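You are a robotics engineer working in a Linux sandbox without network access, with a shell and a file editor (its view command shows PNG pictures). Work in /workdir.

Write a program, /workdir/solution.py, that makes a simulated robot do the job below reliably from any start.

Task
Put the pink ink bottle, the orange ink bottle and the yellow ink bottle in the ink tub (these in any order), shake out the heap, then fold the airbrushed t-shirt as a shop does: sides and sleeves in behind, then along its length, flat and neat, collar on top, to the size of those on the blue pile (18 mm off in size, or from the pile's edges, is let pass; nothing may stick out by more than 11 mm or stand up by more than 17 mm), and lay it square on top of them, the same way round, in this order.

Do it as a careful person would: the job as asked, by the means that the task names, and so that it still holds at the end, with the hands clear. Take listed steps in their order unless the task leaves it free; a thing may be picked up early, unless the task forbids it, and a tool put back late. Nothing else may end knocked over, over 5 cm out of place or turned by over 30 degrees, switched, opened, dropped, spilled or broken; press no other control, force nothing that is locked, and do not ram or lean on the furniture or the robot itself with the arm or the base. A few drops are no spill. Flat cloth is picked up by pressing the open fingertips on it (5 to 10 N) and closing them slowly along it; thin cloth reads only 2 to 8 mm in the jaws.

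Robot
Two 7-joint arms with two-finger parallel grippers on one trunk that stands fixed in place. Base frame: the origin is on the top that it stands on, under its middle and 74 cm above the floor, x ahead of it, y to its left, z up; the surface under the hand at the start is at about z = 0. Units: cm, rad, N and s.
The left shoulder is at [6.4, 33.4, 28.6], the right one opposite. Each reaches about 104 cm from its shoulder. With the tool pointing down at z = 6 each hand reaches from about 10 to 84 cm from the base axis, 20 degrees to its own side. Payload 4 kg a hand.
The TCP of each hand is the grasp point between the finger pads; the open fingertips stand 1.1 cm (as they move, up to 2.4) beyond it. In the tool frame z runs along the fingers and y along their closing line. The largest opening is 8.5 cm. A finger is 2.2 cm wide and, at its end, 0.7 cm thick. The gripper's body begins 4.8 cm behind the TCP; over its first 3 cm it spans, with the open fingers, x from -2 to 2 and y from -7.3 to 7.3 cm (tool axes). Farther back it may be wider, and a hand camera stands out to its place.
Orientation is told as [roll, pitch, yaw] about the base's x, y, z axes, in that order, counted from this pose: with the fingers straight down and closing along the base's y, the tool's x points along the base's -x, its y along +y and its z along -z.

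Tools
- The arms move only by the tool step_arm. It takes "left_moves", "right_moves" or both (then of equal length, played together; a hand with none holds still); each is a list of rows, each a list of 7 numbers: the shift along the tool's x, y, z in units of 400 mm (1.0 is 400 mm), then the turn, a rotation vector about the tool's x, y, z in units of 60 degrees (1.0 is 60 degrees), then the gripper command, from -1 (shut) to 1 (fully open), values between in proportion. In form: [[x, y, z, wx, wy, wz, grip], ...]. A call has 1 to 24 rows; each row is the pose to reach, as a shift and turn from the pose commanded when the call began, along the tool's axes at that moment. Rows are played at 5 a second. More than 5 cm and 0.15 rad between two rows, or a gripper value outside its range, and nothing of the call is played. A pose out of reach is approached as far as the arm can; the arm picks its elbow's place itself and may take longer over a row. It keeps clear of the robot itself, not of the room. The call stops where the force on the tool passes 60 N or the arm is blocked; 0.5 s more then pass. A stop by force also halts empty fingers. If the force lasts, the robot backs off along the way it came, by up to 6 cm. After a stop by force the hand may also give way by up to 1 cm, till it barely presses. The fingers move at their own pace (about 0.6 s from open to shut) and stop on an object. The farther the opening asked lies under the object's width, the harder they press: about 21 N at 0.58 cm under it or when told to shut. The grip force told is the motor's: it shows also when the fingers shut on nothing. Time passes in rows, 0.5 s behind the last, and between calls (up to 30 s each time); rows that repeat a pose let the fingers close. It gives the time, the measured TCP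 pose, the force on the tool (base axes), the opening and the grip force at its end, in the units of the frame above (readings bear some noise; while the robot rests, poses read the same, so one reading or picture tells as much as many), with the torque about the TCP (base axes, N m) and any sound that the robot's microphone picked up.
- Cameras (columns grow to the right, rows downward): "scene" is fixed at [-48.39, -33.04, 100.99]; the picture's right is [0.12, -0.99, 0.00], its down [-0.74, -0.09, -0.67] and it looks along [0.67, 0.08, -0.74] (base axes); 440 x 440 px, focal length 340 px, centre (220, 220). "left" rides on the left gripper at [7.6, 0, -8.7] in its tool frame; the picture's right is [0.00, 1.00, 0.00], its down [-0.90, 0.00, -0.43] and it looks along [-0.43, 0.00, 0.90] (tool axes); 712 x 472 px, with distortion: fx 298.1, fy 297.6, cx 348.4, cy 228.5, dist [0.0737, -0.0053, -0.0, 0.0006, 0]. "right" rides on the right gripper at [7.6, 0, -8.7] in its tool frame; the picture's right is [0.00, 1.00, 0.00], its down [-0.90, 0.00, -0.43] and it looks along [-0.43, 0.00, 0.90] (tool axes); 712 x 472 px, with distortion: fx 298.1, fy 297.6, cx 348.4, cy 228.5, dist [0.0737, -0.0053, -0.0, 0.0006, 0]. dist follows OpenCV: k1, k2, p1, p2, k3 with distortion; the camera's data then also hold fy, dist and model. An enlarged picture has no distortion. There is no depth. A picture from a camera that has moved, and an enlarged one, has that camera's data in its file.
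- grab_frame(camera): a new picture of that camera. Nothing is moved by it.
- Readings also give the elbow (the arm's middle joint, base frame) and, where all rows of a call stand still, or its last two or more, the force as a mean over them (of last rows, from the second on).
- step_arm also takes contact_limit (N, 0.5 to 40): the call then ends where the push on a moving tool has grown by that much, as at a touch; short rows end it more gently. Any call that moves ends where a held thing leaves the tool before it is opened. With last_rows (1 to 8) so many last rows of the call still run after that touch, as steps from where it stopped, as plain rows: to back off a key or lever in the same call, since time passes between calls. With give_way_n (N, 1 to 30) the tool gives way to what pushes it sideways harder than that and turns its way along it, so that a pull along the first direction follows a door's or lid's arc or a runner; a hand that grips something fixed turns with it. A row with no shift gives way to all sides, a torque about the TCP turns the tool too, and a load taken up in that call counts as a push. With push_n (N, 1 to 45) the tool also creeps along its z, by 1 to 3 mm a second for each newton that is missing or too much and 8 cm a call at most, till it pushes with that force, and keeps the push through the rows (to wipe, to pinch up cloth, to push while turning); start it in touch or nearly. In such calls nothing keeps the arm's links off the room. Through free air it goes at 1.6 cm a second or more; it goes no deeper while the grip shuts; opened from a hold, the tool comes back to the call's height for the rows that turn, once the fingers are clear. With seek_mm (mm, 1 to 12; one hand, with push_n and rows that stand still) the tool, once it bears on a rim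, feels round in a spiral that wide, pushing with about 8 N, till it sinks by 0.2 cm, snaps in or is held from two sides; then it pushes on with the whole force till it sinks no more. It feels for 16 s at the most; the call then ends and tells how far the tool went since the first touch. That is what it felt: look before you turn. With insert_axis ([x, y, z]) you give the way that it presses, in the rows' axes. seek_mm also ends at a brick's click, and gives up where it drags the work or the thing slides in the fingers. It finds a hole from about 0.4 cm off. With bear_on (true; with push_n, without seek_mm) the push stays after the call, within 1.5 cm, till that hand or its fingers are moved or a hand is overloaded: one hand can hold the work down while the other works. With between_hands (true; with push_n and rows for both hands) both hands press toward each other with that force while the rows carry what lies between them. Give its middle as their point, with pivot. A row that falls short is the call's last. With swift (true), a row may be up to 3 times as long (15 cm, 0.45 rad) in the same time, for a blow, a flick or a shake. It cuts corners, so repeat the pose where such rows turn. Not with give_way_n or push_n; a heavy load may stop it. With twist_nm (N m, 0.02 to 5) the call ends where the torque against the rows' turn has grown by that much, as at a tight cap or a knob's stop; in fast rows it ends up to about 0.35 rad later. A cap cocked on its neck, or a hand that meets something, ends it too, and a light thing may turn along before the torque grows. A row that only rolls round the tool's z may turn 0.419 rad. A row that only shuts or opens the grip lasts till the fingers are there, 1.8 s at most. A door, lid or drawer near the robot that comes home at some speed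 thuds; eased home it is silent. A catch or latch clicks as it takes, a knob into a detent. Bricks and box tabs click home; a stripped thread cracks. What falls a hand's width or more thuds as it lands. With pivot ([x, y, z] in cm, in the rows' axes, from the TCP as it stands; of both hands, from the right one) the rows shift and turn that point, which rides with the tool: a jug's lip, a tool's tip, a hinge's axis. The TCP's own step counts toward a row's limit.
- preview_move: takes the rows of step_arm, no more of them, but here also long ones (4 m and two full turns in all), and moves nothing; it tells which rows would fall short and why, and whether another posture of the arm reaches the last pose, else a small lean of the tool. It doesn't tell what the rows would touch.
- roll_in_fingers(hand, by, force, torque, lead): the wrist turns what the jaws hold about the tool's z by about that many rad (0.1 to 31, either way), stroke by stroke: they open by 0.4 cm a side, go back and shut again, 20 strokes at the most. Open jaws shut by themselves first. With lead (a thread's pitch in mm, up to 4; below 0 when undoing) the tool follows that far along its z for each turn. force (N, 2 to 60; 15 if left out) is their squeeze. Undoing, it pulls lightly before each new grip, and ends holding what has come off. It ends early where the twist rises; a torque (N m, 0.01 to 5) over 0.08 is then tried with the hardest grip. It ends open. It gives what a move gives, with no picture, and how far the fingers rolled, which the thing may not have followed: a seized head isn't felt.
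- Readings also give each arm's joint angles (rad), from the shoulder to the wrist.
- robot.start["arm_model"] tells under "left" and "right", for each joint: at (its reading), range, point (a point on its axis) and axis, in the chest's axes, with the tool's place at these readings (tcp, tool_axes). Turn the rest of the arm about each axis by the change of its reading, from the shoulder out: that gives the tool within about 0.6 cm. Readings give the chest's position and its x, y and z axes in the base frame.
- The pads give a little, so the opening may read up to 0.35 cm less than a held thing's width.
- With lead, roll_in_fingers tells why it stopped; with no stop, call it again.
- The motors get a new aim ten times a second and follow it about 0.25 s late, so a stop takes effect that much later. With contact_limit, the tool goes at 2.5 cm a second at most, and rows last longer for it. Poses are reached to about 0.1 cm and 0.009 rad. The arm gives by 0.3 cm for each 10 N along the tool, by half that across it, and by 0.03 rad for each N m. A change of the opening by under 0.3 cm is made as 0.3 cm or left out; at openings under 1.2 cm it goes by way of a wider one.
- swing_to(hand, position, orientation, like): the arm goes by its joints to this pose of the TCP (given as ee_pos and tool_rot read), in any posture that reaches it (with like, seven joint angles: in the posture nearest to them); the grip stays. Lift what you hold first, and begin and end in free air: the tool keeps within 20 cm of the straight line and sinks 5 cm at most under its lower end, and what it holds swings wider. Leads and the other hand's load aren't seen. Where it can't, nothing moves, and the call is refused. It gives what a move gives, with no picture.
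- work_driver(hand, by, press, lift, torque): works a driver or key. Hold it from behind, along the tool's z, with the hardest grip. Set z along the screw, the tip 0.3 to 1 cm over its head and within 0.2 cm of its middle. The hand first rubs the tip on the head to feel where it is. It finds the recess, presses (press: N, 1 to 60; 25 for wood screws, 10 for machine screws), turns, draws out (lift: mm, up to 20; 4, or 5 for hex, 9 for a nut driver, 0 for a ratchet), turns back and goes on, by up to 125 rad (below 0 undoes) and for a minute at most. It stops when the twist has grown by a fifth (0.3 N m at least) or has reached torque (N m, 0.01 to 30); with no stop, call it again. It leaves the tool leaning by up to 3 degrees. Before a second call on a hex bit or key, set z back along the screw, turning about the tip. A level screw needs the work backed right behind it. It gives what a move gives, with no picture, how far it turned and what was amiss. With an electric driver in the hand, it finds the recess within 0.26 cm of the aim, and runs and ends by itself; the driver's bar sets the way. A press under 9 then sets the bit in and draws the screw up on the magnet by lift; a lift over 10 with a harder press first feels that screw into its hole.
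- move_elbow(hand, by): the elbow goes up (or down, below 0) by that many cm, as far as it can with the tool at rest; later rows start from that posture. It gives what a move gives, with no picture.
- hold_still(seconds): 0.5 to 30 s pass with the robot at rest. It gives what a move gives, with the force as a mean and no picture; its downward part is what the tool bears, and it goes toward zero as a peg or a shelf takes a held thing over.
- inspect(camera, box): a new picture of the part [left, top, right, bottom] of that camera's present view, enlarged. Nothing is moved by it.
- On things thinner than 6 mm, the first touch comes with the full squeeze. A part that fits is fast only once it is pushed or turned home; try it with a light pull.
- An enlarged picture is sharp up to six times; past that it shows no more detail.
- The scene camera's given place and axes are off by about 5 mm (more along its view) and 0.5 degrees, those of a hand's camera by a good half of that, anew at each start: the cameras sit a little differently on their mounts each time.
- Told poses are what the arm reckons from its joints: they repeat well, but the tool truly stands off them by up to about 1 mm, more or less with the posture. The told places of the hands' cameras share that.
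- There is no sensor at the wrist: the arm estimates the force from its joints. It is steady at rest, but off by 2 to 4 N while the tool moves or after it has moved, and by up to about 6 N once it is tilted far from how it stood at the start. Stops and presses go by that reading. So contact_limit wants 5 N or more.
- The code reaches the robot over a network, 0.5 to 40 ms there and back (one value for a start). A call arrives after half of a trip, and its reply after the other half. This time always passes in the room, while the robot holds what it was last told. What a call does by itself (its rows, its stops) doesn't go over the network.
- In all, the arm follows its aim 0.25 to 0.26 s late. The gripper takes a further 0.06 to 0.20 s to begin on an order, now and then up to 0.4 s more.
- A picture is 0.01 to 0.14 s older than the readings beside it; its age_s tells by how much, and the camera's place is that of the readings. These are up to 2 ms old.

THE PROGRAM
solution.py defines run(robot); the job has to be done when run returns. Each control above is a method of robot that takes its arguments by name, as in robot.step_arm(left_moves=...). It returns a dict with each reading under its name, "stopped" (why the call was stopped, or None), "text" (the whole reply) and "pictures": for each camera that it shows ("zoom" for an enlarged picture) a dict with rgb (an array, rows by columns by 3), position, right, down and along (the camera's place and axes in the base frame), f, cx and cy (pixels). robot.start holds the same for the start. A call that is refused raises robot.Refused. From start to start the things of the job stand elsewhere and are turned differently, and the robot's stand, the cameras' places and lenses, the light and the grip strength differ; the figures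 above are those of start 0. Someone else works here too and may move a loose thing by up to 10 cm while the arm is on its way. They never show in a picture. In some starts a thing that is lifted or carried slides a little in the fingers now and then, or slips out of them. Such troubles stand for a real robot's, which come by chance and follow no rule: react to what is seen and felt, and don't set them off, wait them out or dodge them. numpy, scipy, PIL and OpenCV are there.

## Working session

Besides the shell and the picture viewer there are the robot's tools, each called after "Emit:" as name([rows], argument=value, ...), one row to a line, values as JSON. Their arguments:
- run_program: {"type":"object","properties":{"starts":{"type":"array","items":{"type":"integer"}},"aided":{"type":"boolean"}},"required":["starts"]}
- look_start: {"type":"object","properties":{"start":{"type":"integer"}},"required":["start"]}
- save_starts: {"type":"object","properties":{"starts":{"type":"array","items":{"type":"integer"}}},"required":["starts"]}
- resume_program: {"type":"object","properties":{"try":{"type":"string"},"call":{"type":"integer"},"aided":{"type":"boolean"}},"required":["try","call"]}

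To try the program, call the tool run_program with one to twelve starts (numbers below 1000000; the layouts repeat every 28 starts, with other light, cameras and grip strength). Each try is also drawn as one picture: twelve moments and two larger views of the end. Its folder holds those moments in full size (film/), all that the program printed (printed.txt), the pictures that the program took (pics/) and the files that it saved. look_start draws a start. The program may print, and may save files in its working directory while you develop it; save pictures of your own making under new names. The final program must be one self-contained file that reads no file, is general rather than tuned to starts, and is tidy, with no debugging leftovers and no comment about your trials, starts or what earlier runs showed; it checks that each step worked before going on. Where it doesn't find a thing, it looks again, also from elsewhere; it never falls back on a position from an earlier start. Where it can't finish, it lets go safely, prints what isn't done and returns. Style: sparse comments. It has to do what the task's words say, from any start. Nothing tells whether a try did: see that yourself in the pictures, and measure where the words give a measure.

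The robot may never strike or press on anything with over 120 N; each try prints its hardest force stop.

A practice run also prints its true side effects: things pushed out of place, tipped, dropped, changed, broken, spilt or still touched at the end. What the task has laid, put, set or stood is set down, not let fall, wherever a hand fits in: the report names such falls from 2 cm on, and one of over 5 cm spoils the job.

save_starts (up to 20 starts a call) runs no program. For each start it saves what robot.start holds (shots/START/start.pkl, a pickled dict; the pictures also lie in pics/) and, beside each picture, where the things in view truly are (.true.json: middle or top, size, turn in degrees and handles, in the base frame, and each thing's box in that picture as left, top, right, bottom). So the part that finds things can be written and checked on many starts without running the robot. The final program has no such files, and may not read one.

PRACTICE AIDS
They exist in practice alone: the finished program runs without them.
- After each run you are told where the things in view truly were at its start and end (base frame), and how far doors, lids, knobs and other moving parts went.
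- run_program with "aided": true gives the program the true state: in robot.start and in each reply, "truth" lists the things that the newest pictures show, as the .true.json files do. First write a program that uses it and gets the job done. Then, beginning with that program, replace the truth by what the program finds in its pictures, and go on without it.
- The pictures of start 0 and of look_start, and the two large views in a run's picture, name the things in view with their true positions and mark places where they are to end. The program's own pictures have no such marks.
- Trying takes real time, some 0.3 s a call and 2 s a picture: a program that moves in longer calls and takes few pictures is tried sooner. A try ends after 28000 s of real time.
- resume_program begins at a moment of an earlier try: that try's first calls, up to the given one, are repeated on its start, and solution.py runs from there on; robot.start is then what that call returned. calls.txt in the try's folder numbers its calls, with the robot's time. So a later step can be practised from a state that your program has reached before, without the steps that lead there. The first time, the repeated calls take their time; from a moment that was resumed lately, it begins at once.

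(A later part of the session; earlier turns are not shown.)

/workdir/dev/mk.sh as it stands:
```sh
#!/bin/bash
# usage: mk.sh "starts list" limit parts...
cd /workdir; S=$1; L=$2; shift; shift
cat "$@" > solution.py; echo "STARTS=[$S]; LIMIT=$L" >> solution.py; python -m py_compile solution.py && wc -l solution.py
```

View /tmp/f1.png

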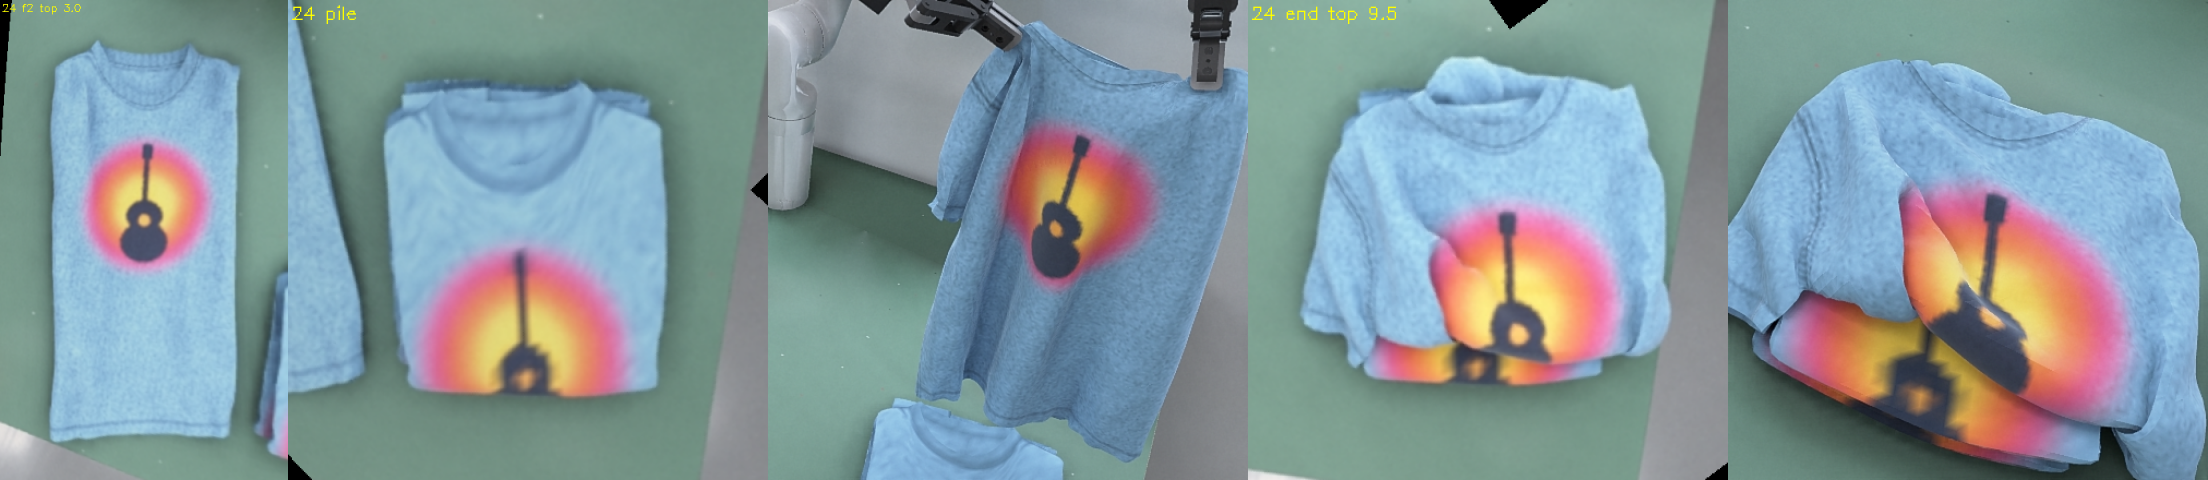

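```bash
cd /workdir; ls; ls src dev; wc -l src/*; cat dev/b.sh; cat dev/h0.py; cat dev/e7.py
```

```text
__pycache__
dev
pics
rooms
runs
shots
solution.py
src
start0
dev:
b.sh
base0.py
col.py
draw.py
e1.py
e2.py
e3.py
e4.py
e5.py
e6.py
e7.py
fake.py
folds.py
h0.py
k0.py
kin0.py
lib.py
load.txt
looks.py
maps.png
maps.py
mast.py
mk.sh
off.py
rep.py
sheet.py
sheet0.png
sheet1.png
sheet2.png
sub.py
t.png
t2.png
t_a.py
t_b0.py
t_b1.py
t_bench.py
t_cal.py
t_cal2.py
t_cl.py
t_feas.py
t_fold.py
t_follow.py
t_ik.py
t_plan.py
t_sh.py
t_th0.py
t_th1.py
t_th2.py
t_z.py
t_z2.py
tab.py
tile.py
tr.py
u.py
xlog.py

src:
p1_geom.py
p2_vision.py
p3_rig.py
p4_things.py
p5_shirt.py
p6_plan.py
p7_cloth.py
  303 src/p1_geom.py
  233 src/p2_vision.py
  300 src/p3_rig.py
  274 src/p4_things.py
  152 src/p5_shirt.py
  250 src/p6_plan.py
  428 src/p7_cloth.py
 1940 total
#!/bin/bash
cd /workdir; dev/mk.sh "$1" $2 src/p[1-9]*.py dev/xlog.py dev/draw.py dev/h0.py ${3:-dev/e5.py}
import os, re
class TimeUp(BaseException): pass
K = int(re.search(r'start(\d+)', os.getcwd()).group(1)); NP = [0]
def _note(self, *a): say('##', f'R={time.time()-T0:.0f}', *a)
def _tick(self):
    if time.time() - T0 > LIMIT: raise TimeUp()
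Folder.note, Folder.tick = _note, _tick
def shirt_truth(rig):
    t = truth(rig, 'airbrushed t-shirt'); return t[0] if t else None
def save(name, im): NP[0] += 1; cv2.imwrite(f'x{NP[0]:02d}_{name}.png', im[..., ::-1])
_look = Folder.look
def _look2(self, near):
    _look(self, near); t = shirt_truth(self.rig); m = self.match
    say('## LOOK', NP[0] + 1, f'call {NCALL[0]} area {self.shirt.area:.0f} score {m.score:.0f} print {m.print_seen:.0f} frame', m.frame, {k: t.get(k) for k in ('own_corners', 'neck', 'lies_open', 'top_z', 'size')} if t else None)
    save('look', draw(self.shirt, m, t if t and 'own_corners' in t else None, f'{K}.{NP[0]+1} {self.shirt.area:.0f} s{m.score:.0f} p{m.print_seen:.0f} R{time.time()-T0:.0f}'))
    dump(f'x{NP[0]:02d}', dict(outline=self.shirt.outline, printed=self.shirt.printed, frame=m.frame, truth=t, call=NCALL[0]))
Folder.look = _look2
def _hanging(self):
    save('hang', self.rig.view('scene').rgb)
Folder.hanging = _hanging
def flat(views, frame, name, text, z, size=(30, 18), cell=.1):
    local = product(np.arange(size[0], -size[0], -cell), np.arange(size[1], -size[1], -cell)).reshape(int(round(2 * size[0] / cell)), -1, 2)
    class G: xy = to_world(frame, local)
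    M = Mosaic(G, views, z); im = np.stack([M(lambda w: w.rgb[..., k]) for k in range(3)], -1).astype(np.uint8).copy()
    cv2.putText(im, f'{K} {name} {text}', (2, 14), 0, .45, (255, 255, 0), 1); save(name, im)
    dump(f'v{NP[0]:02d}', dict(frame=frame, views=[dict(rgb=v.rgb, position=v.position, right=v.axes[0], down=v.axes[1], along=v.axes[2], f=v.focal[0], fy=v.focal[1], cx=v.centre[0], cy=v.centre[1], dist=v.dist, hand=v.hand, hiders=v.hiders, colour=v.bench_colour) for v in views]))
def close_up(f, frame, name, z=.6, size=(30, 18)):
    t = shirt_truth(f.rig) or {}
    flat([v for v in f.shirt.views if v.hand], frame, name, f"top {t.get('top_z')}", z, size)
def side_view(f, xy, z, name):
    v = f.rig.view('scene'); uv = v.pixel(at_height(xy, z)); b = np.clip([uv[0] - 62, uv[1] - 62, uv[0] + 62, uv[1] + 62], 0, 439).astype(int).tolist()
    if b[2] - b[0] > 20 and b[3] - b[1] > 20:
        save(name, f.rig.call('inspect', camera='scene', box=b)['pictures']['zoom']['rgb'])
def zoom(f, xy, z, name, half=70):
    v = f.rig.view('scene'); uv = v.pixel(at_height(xy, z)); b = np.clip([uv[0] - half, uv[1] - half, uv[0] + half, uv[1] + half], 0, 439).astype(int).tolist()
    if b[2] - b[0] > 30 and b[3] - b[1] > 30: save(name, f.rig.call('inspect', camera='scene', box=b)['pictures']['zoom']['rgb'])
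def placed(f, pile, n=3):
    rig = f.rig; views = [f.look_at_pile()]; t = shirt_truth(rig) or {}
    say('## PLACED', NCALL[0], 'top', t.get('top_z'), 'corners', to_local(pile.frame, t['corners']).ravel(), 'own', to_local(pile.frame, t['own_corners'] + [t['neck']]).ravel(), [c[2] for c in t['own_corners'] + [t['neck']]], t['centre'][2], [(x['centre'], x['yaw']) for x in truth(rig, 'folded t-shirt')], pile.frame, pile.size)
    for _ in range(n - 1):
        views.append(rig.look(at_height(to_world(pile.frame, 13 * product([-1, 0, 1], [-1, 0, 1])), 5.), [f.pile_hand], avoid=[v.post for v in views], apart=16.))
    flat(views[:1], pile.frame, 'end', f"top {t.get('top_z')}", 6., (18, 18)); flat(views, pile.frame, 'all', '', 6., (18, 18))
    zoom(f, pile.xy, 5., 'side', 55)
def resumed(robot, near):
    rig = Rig(robot); d = pickle.load(open(f'/workdir/rooms/{K % 28}.pkl', 'rb')); T = {}
    for k, v in d.items():
        o = (Block if 'frame' in v else Lump).__new__(Block if 'frame' in v else Lump); o.__dict__.update(v); T[k] = o
    b = T.pop('bench'); rig.room = room = Room(b, [np.sign(to_local(b.frame, T['heap'].xy)[1])]); room.things.update(T)
    for i, k in zip(INKS, TUB_SPOTS): room.things[i] = standing(to_world(room.things['tub'].frame, k))
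    look = Folder.look; Folder.look = lambda s, n: None; f = Folder(rig); Folder.look = look
    f.look(near); return f
def _hang2(self):
    a = self.rig.aim; zoom(self, middle(a), a['left'][2] - 22, 'hang', 95)
Folder.hanging = _hang2
def run(robot):
    try:
        frame = np.array([42.22, 17.53, -3.55]); f = resumed(robot, to_world(frame, product([-27, 0, 27], [-14, 14])))
        strip = f.measure(np.array([*to_world(frame, [-24, 0]), frame[2]]), 48.); close_up(f, strip.frame, 'f2')
        pile = f.see_pile(); flat([f.rig.view(f.pile_hand)], pile.frame, 'pile', '', 3.8, (18, 18))
        f.last_fold(f.plan_last_fold(strip, pile)); placed(f, pile)
    except Exception as e:
        say(traceback.format_exc()); print('error', repr(e)[:150])
```

```bash
cd /workdir; cat src/p1*.py src/p2*.py
```

```text
"""Tidy the ink bottles away, shake out the t-shirt, fold it and lay it on the pile.

Lengths are in cm, angles in rad, all in the base frame. A hand's state is the vector
[x, y, z, yaw, lean x, lean y, opening]: yaw is where the camera side faces, lean is
the tilt of the fingers from straight down.
"""
import itertools

import cv2
import numpy as np
from scipy import ndimage, optimize
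from scipy.spatial.transform import Rotation

HANDS = ('left', 'right')
OTHER = {'left': 'right', 'right': 'left'}
SHOULDER = {'left': np.array([6., 33., 28.58]), 'right': np.array([6., -33., 28.58])}
JOINT_SIGN = {'left': np.array([-1, 1, 1, 1, 1, 1, 1]), 'right': np.array([1, 1, -1, 1, -1, 1, -1])}
JOINT_RANGE = np.array([3., 2.17, 3., 2.53, 3., 2.04, 3.])
UPPER_ARM, FOREARM, WRIST_TO_TCP = 42.08, 31.43, 30.95
OPEN = 8.5
CAMERA_AT = np.array([7.6, 0., -8.7])
CAMERA_AXES = np.array([[0., 1., 0.], [-.903, 0., -.43], [-.43, 0., .903]])
MAST = np.array([[-.5 - .266 * (z - 12), 0., z, 2.8] for z in range(12, 80, 5)] + [[-14., 0., 88., 11.]])


class Failed(Exception):
    """A step that cannot be completed."""


class Slipped(Failed):
    """A hand has lost what it held."""


# ---------------------------------------------------------------- geometry

def norm(v):
    return np.linalg.norm(v, axis=-1)


def unit(v):
    v = np.asarray(v, float)
    return v / (norm(v)[..., None] + 1e-9)


def wrap(a):
    return (a + np.pi) % (2 * np.pi) - np.pi


def heading(a):
    return np.stack([np.cos(a), np.sin(a)], -1)


def angle(v):
    v = np.asarray(v)
    return np.arctan2(v[..., 1], v[..., 0])


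def perp(v):
    v = np.asarray(v)
    return np.stack([-v[..., 1], v[..., 0]], -1)


def at_height(xy, z):
    xy = np.asarray(xy, float)[..., :2]
    return np.concatenate([xy, np.broadcast_to(z, xy.shape[:-1])[..., None]], -1)


def product(*ranges):
    return np.stack(np.meshgrid(*ranges, indexing='ij'), -1).reshape(-1, len(ranges)).astype(float)


def to_world(frame, local):
    """Points given in a frame [x, y, angle], in the base frame."""
    frame, local = np.asarray(frame, float), np.asarray(local, float)
    e = heading(frame[..., 2])
    return frame[..., :2] + local[..., :1] * e + local[..., 1:2] * perp(e)


def to_local(frame, points):
    frame = np.asarray(frame, float)
    e, d = heading(frame[..., 2]), np.asarray(points, float)[..., :2] - frame[..., :2]
    return np.stack([(d * e).sum(-1), (d * perp(e)).sum(-1)], -1)


def rot(x, y, z):
    v = np.stack(np.broadcast_arrays(x, y, z), -1).astype(float)
    return Rotation.from_rotvec(v.reshape(-1, 3)).as_matrix().reshape(v.shape[:-1] + (3, 3))


def state(xy, z, yaw, lean=(0., 0.), opening=OPEN):
    xy, lean = np.asarray(xy, float), np.asarray(lean, float)
    return np.stack(np.broadcast_arrays(xy[..., 0], xy[..., 1], z, yaw, lean[..., 0], lean[..., 1], opening),
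                    -1).astype(float)


def changed(s, shift=(0., 0., 0.), z=None, opening=None):
    s = np.array(s, float)
    s[..., :len(shift)] += shift
    if z is not None:
        s[..., 2] = z
    if opening is not None:
        s[..., 6] = opening
    return s


def tool_axes(s):
    return rot(s[..., 5], -s[..., 4], 0) @ rot(0, 0, s[..., 3]) * [1, -1, -1]


def azimuth(hand, xy):
    return angle(np.asarray(xy)[..., :2] - SHOULDER[hand][:2])


def tip_length(opening):
    """How far the fingertips stand beyond the TCP."""
    return 2.4 - 1.3 * (np.maximum(np.asarray(opening) - 1., 0) / 7.5) ** 2.15


# ---------------------------------------------------------------- the arms and the room

HAND_BALLS = np.array([  # x, y, share of the opening added to y, z, radius (tool frame)
    [0, 0, 0, -31, 6.], [0, 0, 0, -24, 4.9], [0, 0, 0, -18, 4.7], [0, 0, 0, -12, 4.2], [0, 0, 0, -8.5, 3.6],
    [5.5, 3, 0, -17, 2.4], [5.5, -3, 0, -17, 2.4], [7.4, 0, 0, -10, 2.8],
    [0, 3.6, .18, -7, 2.2], [0, -3.6, -.18, -7, 2.2], [0, 1.3, .5, -3, 1.4], [0, -1.3, -.5, -3, 1.4],
    [0, .4, .5, .3, 1.], [0, -.4, -.5, .3, 1.]])
BALL_RADII = np.r_[7.5, 7., 7., 7., 7.8, 6., 5.5, 5.5, HAND_BALLS[:, 4]]


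def arm_balls(hand, s, elbow):
    """The centres of the balls that fill the arm."""
    shoulder, axes = SHOULDER[hand], tool_axes(s)
    wrist = s[..., :3] - WRIST_TO_TCP * axes[..., 2]
    local = np.stack(np.broadcast_arrays(HAND_BALLS[:, 0], HAND_BALLS[:, 1] + HAND_BALLS[:, 2] * s[..., 6:],
                                         HAND_BALLS[:, 3]), -1)
    return np.concatenate([
        shoulder + (elbow - shoulder)[..., None, :] * np.linspace(0, 1, 5)[:, None],
        elbow[..., None, :] + (wrist - elbow)[..., None, :] * np.array([.25, .5, .75])[:, None],
        s[..., None, :3] + local @ np.swapaxes(axes, -1, -2)], -2)


def posture(hand, s):
    """The joint angles and balls of the arm with its elbow up, and the slack to its limits."""
    axes = tool_axes(s)
    v = s[..., :3] - WRIST_TO_TCP * axes[..., 2] - SHOULDER[hand]
    reach, q1 = norm(v), angle(v)
    q4 = np.arccos(np.clip((reach ** 2 - UPPER_ARM ** 2 - FOREARM ** 2) / (2 * UPPER_ARM * FOREARM), -1, 1))
    q2 = np.arctan2(norm(v[..., :2]), v[..., 2]) - np.arctan2(FOREARM * np.sin(q4), UPPER_ARM + FOREARM * np.cos(q4))
    m = rot(0, -q2 - q4, 0) @ rot(0, 0, -q1) @ axes
    side = np.where(m[..., 0, 2] < 0, -1, 1)
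    q5, q6 = angle(side[..., None] * m[..., :2, 2]), side * np.arccos(np.clip(m[..., 2, 2], -1, 1))
    q7 = np.arctan2(-side * m[..., 2, 1], side * m[..., 2, 0])
    elbow = SHOULDER[hand] + UPPER_ARM * at_height(heading(q1) * np.sin(q2)[..., None], np.cos(q2))
    twist = np.where(np.abs(q6) < .5, np.abs(wrap(q5 + q7)) + .3, np.abs(q7))
    joints = np.min([2.7 - np.abs(q1), 2.1 - q2, 2. - np.abs(q6), 2.85 - twist, 3.3 - np.abs(s[..., 3] - q1)], 0)
    slack = np.min([1.5 * (72.8 - reach), 1.5 * (reach - 25.), norm(v[..., :2]) - 12., 25 * joints], 0)
    return np.stack([q1, q2, 0 * q1, q4, q5, q6, q7], -1) * JOINT_SIGN[hand], arm_balls(hand, s, elbow), slack


def follow(hand, joints, rows):
    """The balls and the slack along the rows, for an arm that moves its joints as little as it can."""
    q, elbows, slack = np.array(joints) * JOINT_SIGN[hand], [], []
    for place, goal in zip(rows[:, :3] - SHOULDER[hand], tool_axes(rows) * [-1, -1, 1]):
        for share in (1 / 4, 1 / 3, 1 / 2, 1.):
            axes, points, spins = np.eye(3), [np.zeros(3)], []
            for i, length in enumerate((0, 0, UPPER_ARM, 0, FOREARM, 0, WRIST_TO_TCP)):
                c, s = np.cos(q[i]), np.sin(q[i])
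                spins.append(axes[:, 2 - i % 2])
                axes = axes @ ([[c, 0, s], [0, 1, 0], [-s, 0, c]] if i % 2 else [[c, -s, 0], [s, c, 0], [0, 0, 1]])
                points.append(points[-1] + length * axes[:, 2])
            jacobian = np.hstack([np.cross(spins, points[-1] - points[:-1]) / 100, spins]).T
            turn = goal @ axes.T
            error = np.r_[(place - points[-1]) / 100, (turn - turn.T)[[2, 0, 1], [1, 2, 0]] / 2]
            q = q + share * jacobian.T @ np.linalg.solve(jacobian @ jacobian.T + 1e-5 * np.eye(6), error)
        elbows.append(SHOULDER[hand] + points[3])
        slack.append(25 * (JOINT_RANGE - np.abs(q)).min())
    return arm_balls(hand, rows, np.array(elbows)), np.array(slack)


def arm_gap(balls, other):
    gap = norm(balls[..., :, None, :] - other[..., None, :, :]) - BALL_RADII[:, None] - BALL_RADII
    return gap.min((-1, -2)) - 2.5


class Block:
    """An upright prism on the bench: a rectangle with rounded corners, and a height."""

    def __init__(self, frame, size, height, radius=0.):
        self.frame, self.size = np.array(frame, float), np.array(size, float)
        self.height, self.radius = height, radius

    @property
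    def xy(self):
        return self.frame[:2]

    def distance(self, xy):
        d = np.abs(to_local(self.frame, xy)) - self.size / 2
        return norm(np.maximum(d, 0)) + np.minimum(d.max(-1), 0) - self.radius

    def corners(self):
        return to_world(self.frame, np.array([[1, 1], [-1, 1], [-1, -1], [1, -1]]) * (self.size / 2 + self.radius))


class Lump:
    """An upright prism round some points of the bench."""
    NORMALS = heading(np.arange(16) * np.pi / 8)

    def __init__(self, points, height):
        self.xy, self.reach, self.height = points.mean(0), (points @ self.NORMALS.T).max(0), height

    def distance(self, xy):
        return (np.asarray(xy)[..., :2] @ self.NORMALS.T - self.reach).max(-1)


class Room:
    """The bench, the walls along it and whatever stands on it."""

    def __init__(self, bench, walls):
        self.bench, self.walls = bench, walls
        self.things = {'mast': Block([-2, 0, 0], [12, 2], 12.5, 3.5)}
        for hand in HANDS:
            self.things[hand] = Block([*SHOULDER[hand][:2], 0], [0, 0], 28., 5.2)

    def wall_gap(self, xy):
        across = to_local(self.bench.frame, xy)[..., 1]
        return np.min([self.bench.size[1] / 2 - side * across for side in self.walls], 0)

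    def free(self, xy, overhang=0., ignore=()):
        """How far a point on the bench is from everything that cloth should not lie on."""
        gaps = [thing.distance(xy) for name, thing in self.things.items() if name not in ignore]
        return np.min(gaps + [self.wall_gap(xy), overhang - self.bench.distance(xy)], 0)

    def clearance(self, hand, balls, ignore=()):
        """The gap between an arm and the room; near the bench and low things less of it is needed."""
        far, radii = balls[..., 3:, :], BALL_RADII[3:]
        gaps = [(self.wall_gap(far) - radii).min(-1) - .7, 3 * (balls[..., :-4, 2] - BALL_RADII[:-4]).min(-1)]
        for name, thing in self.things.items():
            if name not in ignore:
                side, above = thing.distance(far[..., 2:, :]), far[..., 2:, 2] - thing.height
                gap = (np.hypot(np.maximum(side, 0), np.maximum(above, 0)) - radii[2:]).min(-1)
                gaps.append(gap - 1. if thing.height > 12 else 2 * gap)
        up = unit(MAST[-2, :3] - MAST[0, :3])
        nearest = MAST[0, :3] + np.clip((far - MAST[0, :3]) @ up, 0, 70)[..., None] * up
        mast = np.minimum(norm(far - nearest) - MAST[0, 3], norm(far - MAST[-1, :3]) - MAST[-1, 3])
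        gaps += [(mast - radii).min(-1) - 1.5, (norm(far - SHOULDER[OTHER[hand]]) - radii).min(-1) - 9.]
        return np.min(gaps, 0)

    def margin(self, hand, s, other=None, ignore=()):
        """The least of the arm's slack to its limits and its clearance from the room and the other arm's balls."""
        _, balls, slack = posture(hand, s)
        margin = np.minimum(slack, self.clearance(hand, balls, ignore))
        return margin if other is None else np.minimum(margin, arm_gap(balls, other))


def subdivide(keys, step=4.6, turn=.135):
    """Rows that lead through the key states of one or both hands, in step with each other."""
    keys = {hand: np.asarray(k, float) for hand, k in keys.items()}
    counts = 1
    for k in keys.values():
        turns = Rotation.from_matrix(tool_axes(k[:-1] + .01 * np.diff(k, axis=0)) @ np.swapaxes(tool_axes(k[:-1]), 1, 2))
        needed = np.maximum(norm(np.diff(k[:, :3], axis=0)) / step, 100 * turns.magnitude() / turn)
        counts = np.maximum(counts, np.ceil(needed - 1e-6).astype(int))
    return {hand: np.concatenate([np.linspace(a, b, n + 1)[1:] for a, b, n in zip(k, k[1:], counts)])
            for hand, k in keys.items()}


def arc(hand, a, b, radius=None, n=7):
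    """Key states from a to b that swing round the shoulder."""
    centre, t = SHOULDER[hand][:2], np.linspace(0, 1, n)
    az = np.linspace(azimuth(hand, a), azimuth(hand, b), n)
    r = np.linspace(norm(a[:2] - centre), norm(b[:2] - centre), n)
    if radius is not None:
        r += (radius - r) * np.minimum(1, 3 * np.minimum(t, 1 - t))
    keys = np.linspace(a, b, n)
    keys[:, :2] = centre + r[:, None] * heading(az)
    lean = np.linspace(to_local([0, 0, az[0]], a[4:6]), to_local([0, 0, az[-1]], b[4:6]), n)
    keys[:, 4:6] = lean[:, :1] * heading(az) + lean[:, 1:] * perp(heading(az))
    return keys


LEANS = product(np.arange(-.45, 1.55, .15), [-.5, -.25, 0., .25, .5])


def fit_leans(room, hand, keys, fixed=(0,), other=None, ignore=()):
    """The keys with the least and smoothest leans that keep the arm clear and in reach, and their cost."""
    keys = np.asarray(keys, float)
    out = heading(azimuth(hand, keys))[:, None]
    options = np.repeat(keys[:, None], len(LEANS), 1)
    options[..., 4:6] = LEANS[:, :1] * out + LEANS[:, 1:] * perp(out)
    for i in fixed:
        options[i] = keys[i]
    margin = room.margin(hand, options, None if other is None else other[..., None, :, :], ignore)
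    cost = norm(options[..., 4:6]) ** 2 + .12 * np.maximum(5 - margin, 0) ** 2
    total, links = cost[0], []
    for i in range(1, len(keys)):
        length = max(norm(keys[i, :3] - keys[i - 1, :3]), 1.)
        step = total[:, None] + 40 / length * norm(options[i - 1, :, None, 4:6] - options[i, None, :, 4:6]) ** 2
        links.append(step.argmin(0))
        total = step.min(0) + cost[i]
    chosen = [total.argmin()]
    for link in links[::-1]:
        chosen.append(link[chosen[-1]])
    return options[np.arange(len(keys)), chosen[::-1]], total.min()


# ---------------------------------------------------------------- pictures

INKS = {'pink': (175, 228), 'orange': (250, 295), 'yellow': (295, 328)}  # hue, degrees


class View:
    """A picture with its camera; colours are told relative to the green of the bench."""

    def __init__(self, picture, hand=None, bench_colour=None):
        self.rgb = np.asarray(picture['rgb'])
        self.position = np.array(picture['position'], float)
        self.axes = np.array([picture[k] for k in ('right', 'down', 'along')], float)
        self.focal = np.array([picture['f'], picture.get('fy') or picture['f']])
        self.centre = np.array([picture['cx'], picture['cy']])
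        self.dist = np.zeros(5) if picture.get('dist') is None else np.array(picture['dist'], float)
        self.hand, self.post, self.hiders = hand, None, np.zeros((0, 4))
        smooth = cv2.GaussianBlur(self.rgb.astype(np.float32), (0, 0), .8)
        red, green, blue = np.moveaxis(smooth, -1, 0)
        clipped = (blue > 247) & (blue > green - 5) & (green > red + 30)
        blue[clipped] = np.maximum(blue, 1.85 * green - .85 * red)[clipped]
        log = np.log(smooth + 6)
        self.light = log.mean(-1)
        colour = np.stack([2 * log[..., 1] - log[..., 0] - log[..., 2], log[..., 2] - log[..., 0]], -1)
        self.bench_colour = self._bench_colour(colour, bench_colour)
        self.green, self.blue = np.moveaxis(colour - self.bench_colour, -1, 0)

    def _bench_colour(self, colour, known):
        colour = colour[::3, ::3][self.light[::3, ::3] > 3.9]
        estimate = known
        if known is None:
            greenish = colour[(colour[:, 0] > .24) & (np.abs(colour[:, 1] - .08) < .28)]
            estimate = np.median(greenish, 0) if len(greenish) > 300 else np.array([.37, .08])
        for _ in range(3):
            near = colour[norm(colour - estimate) < .11]
            if len(near) > 800:
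                estimate = np.median(near, 0)
        return estimate

    def pixel(self, points):
        d = (np.asarray(points, float) - self.position) @ self.axes.T
        xy = d[..., :2] / np.maximum(d[..., 2:], 1e-3)
        r2 = np.minimum((xy ** 2).sum(-1, keepdims=True), 4)
        xy = xy * (1 + self.dist[0] * r2 + self.dist[1] * r2 ** 2)
        return np.clip(xy * self.focal + self.centre, -9999, 9999)

    def ray(self, pixels):
        seen = (np.asarray(pixels, float) - self.centre) / self.focal
        xy = seen
        for _ in range(8):
            r2 = (xy ** 2).sum(-1, keepdims=True)
            xy = seen / (1 + self.dist[0] * r2 + self.dist[1] * r2 ** 2)
        return unit(at_height(xy, 1.) @ self.axes)

    def ground(self, pixels, z=0.):
        ray = self.ray(pixels)
        return self.position[:2] + ray[..., :2] * (z - self.position[2]) / np.minimum(ray[..., 2:], -1e-3)

    def sample(self, layer, points):
        uv = self.pixel(points)
        return ndimage.map_coordinates(np.asarray(layer, np.float32), [uv[..., 1], uv[..., 0]], order=1)

    def sees(self, points):
        points = np.asarray(points, float)
        uv = self.pixel(points)
        seen = ((uv >= 1) & (uv <= np.array(self.rgb.shape[1::-1]) - 2)).all(-1)
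        d = points[seen] - self.position
        clear = past_fingers(d @ self.axes.T) if self.hand else np.ones(len(d), bool)
        length, rays = norm(d), unit(d)
        for *centre, radius in self.hiders:
            offset = np.array(centre) - self.position
            along = rays @ offset
            nearest = np.clip(along, 0, length)
            clear &= offset @ offset - nearest * (2 * along - nearest) > radius ** 2
        seen[seen] = clear
        return seen

    def behind(self, block, xy):
        """Whether the block stands on these points of the bench or hides them."""
        rise = np.linspace(0, block.height, 5 if block.height > 6 else 3) / self.position[2]
        return np.min([block.distance(xy + share * (self.position[:2] - xy)) for share in rise], 0) < .4

    def bench(self):
        return (np.abs(self.green) < .15) & (np.abs(self.blue) < .15)

    def shirt_blue(self):
        """From 0 on the bench to 1 on the shirts."""
        return np.clip((self.blue - .6 * self.green) / .42, 0, 1)

    def grey(self):
        return (np.abs(self.green + .35) < .19) & (np.abs(self.blue + .05) < .2)

    def inked(self, ink=None):
        """Where the picture is strongly pink, orange or yellow, or has one of these inks' hue."""
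        green, blue = self.green + .35, self.blue + .09
        if ink is None:
            return (np.hypot(green, blue) > .55) & (blue < -.1) & (blue < -.8 * green)
        hue = np.degrees(np.arctan2(blue, green)) % 360
        return (np.hypot(green, blue) > .85) & (hue > INKS[ink][0]) & (hue < INKS[ink][1])

    def shirt(self):
        return np.maximum(self.shirt_blue(), self.inked())


def past_fingers(d):
    """Whether directions in a hand camera's axes pass the open gripper."""
    x, y = np.abs(d[..., 0]) / np.maximum(d[..., 2], 1e-3), d[..., 1] / np.maximum(d[..., 2], 1e-3)
    return (d[..., 2] > 0) & ((y < .12) | ((x < .29) & (y < .55)) | ((x > .7) & (y < .36)))


class Grid:
    """A top-down raster of part of the bench."""

    def __init__(self, points, border, cell):
        points = np.asarray(points, float).reshape(-1, 2)
        self.origin, self.cell = points.min(0) - border, cell
        rows, columns = np.ceil((np.ptp(points, axis=0) + 2 * border) / cell).astype(int)
        self.xy = self.origin + cell * product(range(rows), range(columns)).reshape(rows, columns, 2)

    def sample(self, layer, xy, outside=0.):
        index = (np.asarray(xy, float)[..., :2] - self.origin) / self.cell
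        flat = index.reshape(-1, 2).T
        return ndimage.map_coordinates(np.asarray(layer, np.float32), flat, order=1, cval=outside).reshape(index.shape[:-1])

    def disc(self, radius):
        size = 2 * int(round(radius / self.cell)) + 1
        return cv2.getStructuringElement(cv2.MORPH_ELLIPSE, (size, size))

    def opened(self, mask, radius):
        return cv2.morphologyEx(mask.astype(np.uint8), cv2.MORPH_OPEN, self.disc(radius)) > 0

    def closed(self, mask, radius):
        return cv2.morphologyEx(mask.astype(np.uint8), cv2.MORPH_CLOSE, self.disc(radius)) > 0

    def parts(self, mask, least):
        """The connected parts of at least that area, largest first."""
        labels, _ = ndimage.label(mask)
        areas = np.bincount(labels.ravel())[1:] * self.cell ** 2
        return [labels == i + 1 for i in np.argsort(-areas) if areas[i] >= least]

    def area(self, mask):
        return mask.sum() * self.cell ** 2

    def outline(self, mask):
        contours, _ = cv2.findContours(mask.astype(np.uint8), cv2.RETR_EXTERNAL, cv2.CHAIN_APPROX_NONE)
        return self.origin + self.cell * max(contours, key=len)[:, 0, ::-1]

    def depth(self, mask):
        """Signed distance from the mask's edge, positive inside."""
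        return self.cell * (ndimage.distance_transform_edt(mask) - ndimage.distance_transform_edt(~mask) + .5 - mask)


class Mosaic:
    """Views laid over a grid at height z; steep and near views count most, and blocks hide what is behind them."""

    def __init__(self, grid, views, z=0., blocks=()):
        points = at_height(grid.xy, z)
        self.parts, total = [], np.zeros(points.shape[:2])
        for view in views:
            seen = view.sees(points)
            for block in blocks:
                near = seen & (block.distance(grid.xy) < 1 + block.height * norm(view.position - points) / view.position[2])
                seen[near] = ~view.behind(block, grid.xy[near])
            d = view.position - points[seen]
            weight = (view.focal[0] / 5 / norm(d) * (d[:, 2] / norm(d)) ** 2) ** 4
            self.parts.append((view, seen, view.pixel(points[seen]).T[::-1], weight))
            total[seen] += weight
        self.seen, self.total = total > 0, np.maximum(total, 1e-12)

    def __call__(self, layer_of):
        merged = np.zeros_like(self.total)
        for view, seen, pixels, weight in self.parts:
            merged[seen] += weight * ndimage.map_coordinates(np.asarray(layer_of(view), np.float32), pixels, order=1)
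        return merged / self.total


def block_round(points, height):
    """The smallest rectangle round the points, its first axis the longer one."""
    centre, size, turn = cv2.minAreaRect(np.asarray(points, np.float32))
    if size[0] < size[1]:
        size, turn = size[::-1], turn + 90
    return Block([*centre, np.radians(turn)], size, height)


def find_bench(views):
    """The bench's top, and the long sides of it that may have a wall (a wall shades the top beside it)."""
    grid = Grid([[-110, -130], [130, 130]], 0, .5)
    parts = grid.parts(grid.opened(Mosaic(grid, views)(View.bench) > .5, 1.5), 300)
    if not parts:
        raise Failed('the bench is not in sight')
    bench = block_round(np.concatenate([grid.outline(part) for part in parts]), 0.)
    half, shade = bench.size / 2, {}
    for side in (-1, 1):
        along = np.arange(5 - half[0], half[0] - 5)
        rim, inner = (at_height(to_world(bench.frame, product(along, [side * (half[1] - inset)])), 0.) for inset in (2, 16))
        darker = []
        for view in views:
            good = np.all([view.sees(p) & (view.sample(view.bench(), p) > .5) for p in (rim, inner)], 0)
            darker.extend((view.sample(view.light, inner) - view.sample(view.light, rim))[good])
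        shade[side] = np.median(darker) if len(darker) > 10 else 0.
        if any(side * to_local(bench.frame, view.position)[1] > half[1] + 2 for view in views):
            shade[side] = -1.
    return bench, [side for side in shade if shade[side] > shade[-side] - .05]



def fit_rectangle(grid, evidence, size, height, free_size=False):
    """The rectangle that best parts the evidence (1 thing, -1 not, 0 unseen), and how well it does."""
    def weights(distance):
        return np.where(distance < -2, .3, -np.tanh(distance / .25) * (distance < 2))

    evidence, best = evidence.astype(np.float32), None
    patch = Grid([[0, 0]], grid.cell * np.ceil((norm(size) / 2 + 2) / grid.cell), grid.cell)
    for turn in np.arange(24) * np.pi / 24:
        kernel = weights(Block([0, 0, turn], size, 0).distance(patch.xy)).astype(np.float32)
        score = cv2.filter2D(evidence, -1, kernel, borderType=cv2.BORDER_CONSTANT)
        if best is None or score.max() > best[0]:
            best = score.max(), [*grid.xy.reshape(-1, 2)[score.argmax()], turn]
    near = Block(best[1], size, 0).distance(grid.xy) < 5
    xy, evidence = grid.xy[near], evidence[near]

    def block(p):
        return Block(best[1] + p[:3] * [1, 1, .1], size + (p[3:] if free_size else 0), height)

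    def misfit(p):
        w = weights(block(p).distance(xy))
        return -(w @ evidence) / np.abs(w).sum()

    count = 5 if free_size else 3
    simplex = np.vstack([np.zeros(count), .6 * np.eye(count)])
    fit = optimize.minimize(misfit, simplex[0], method='Nelder-Mead',
                            options={'initial_simplex': simplex, 'xatol': .04, 'fatol': 1e-3})
    return block(fit.x), -fit.fun
```

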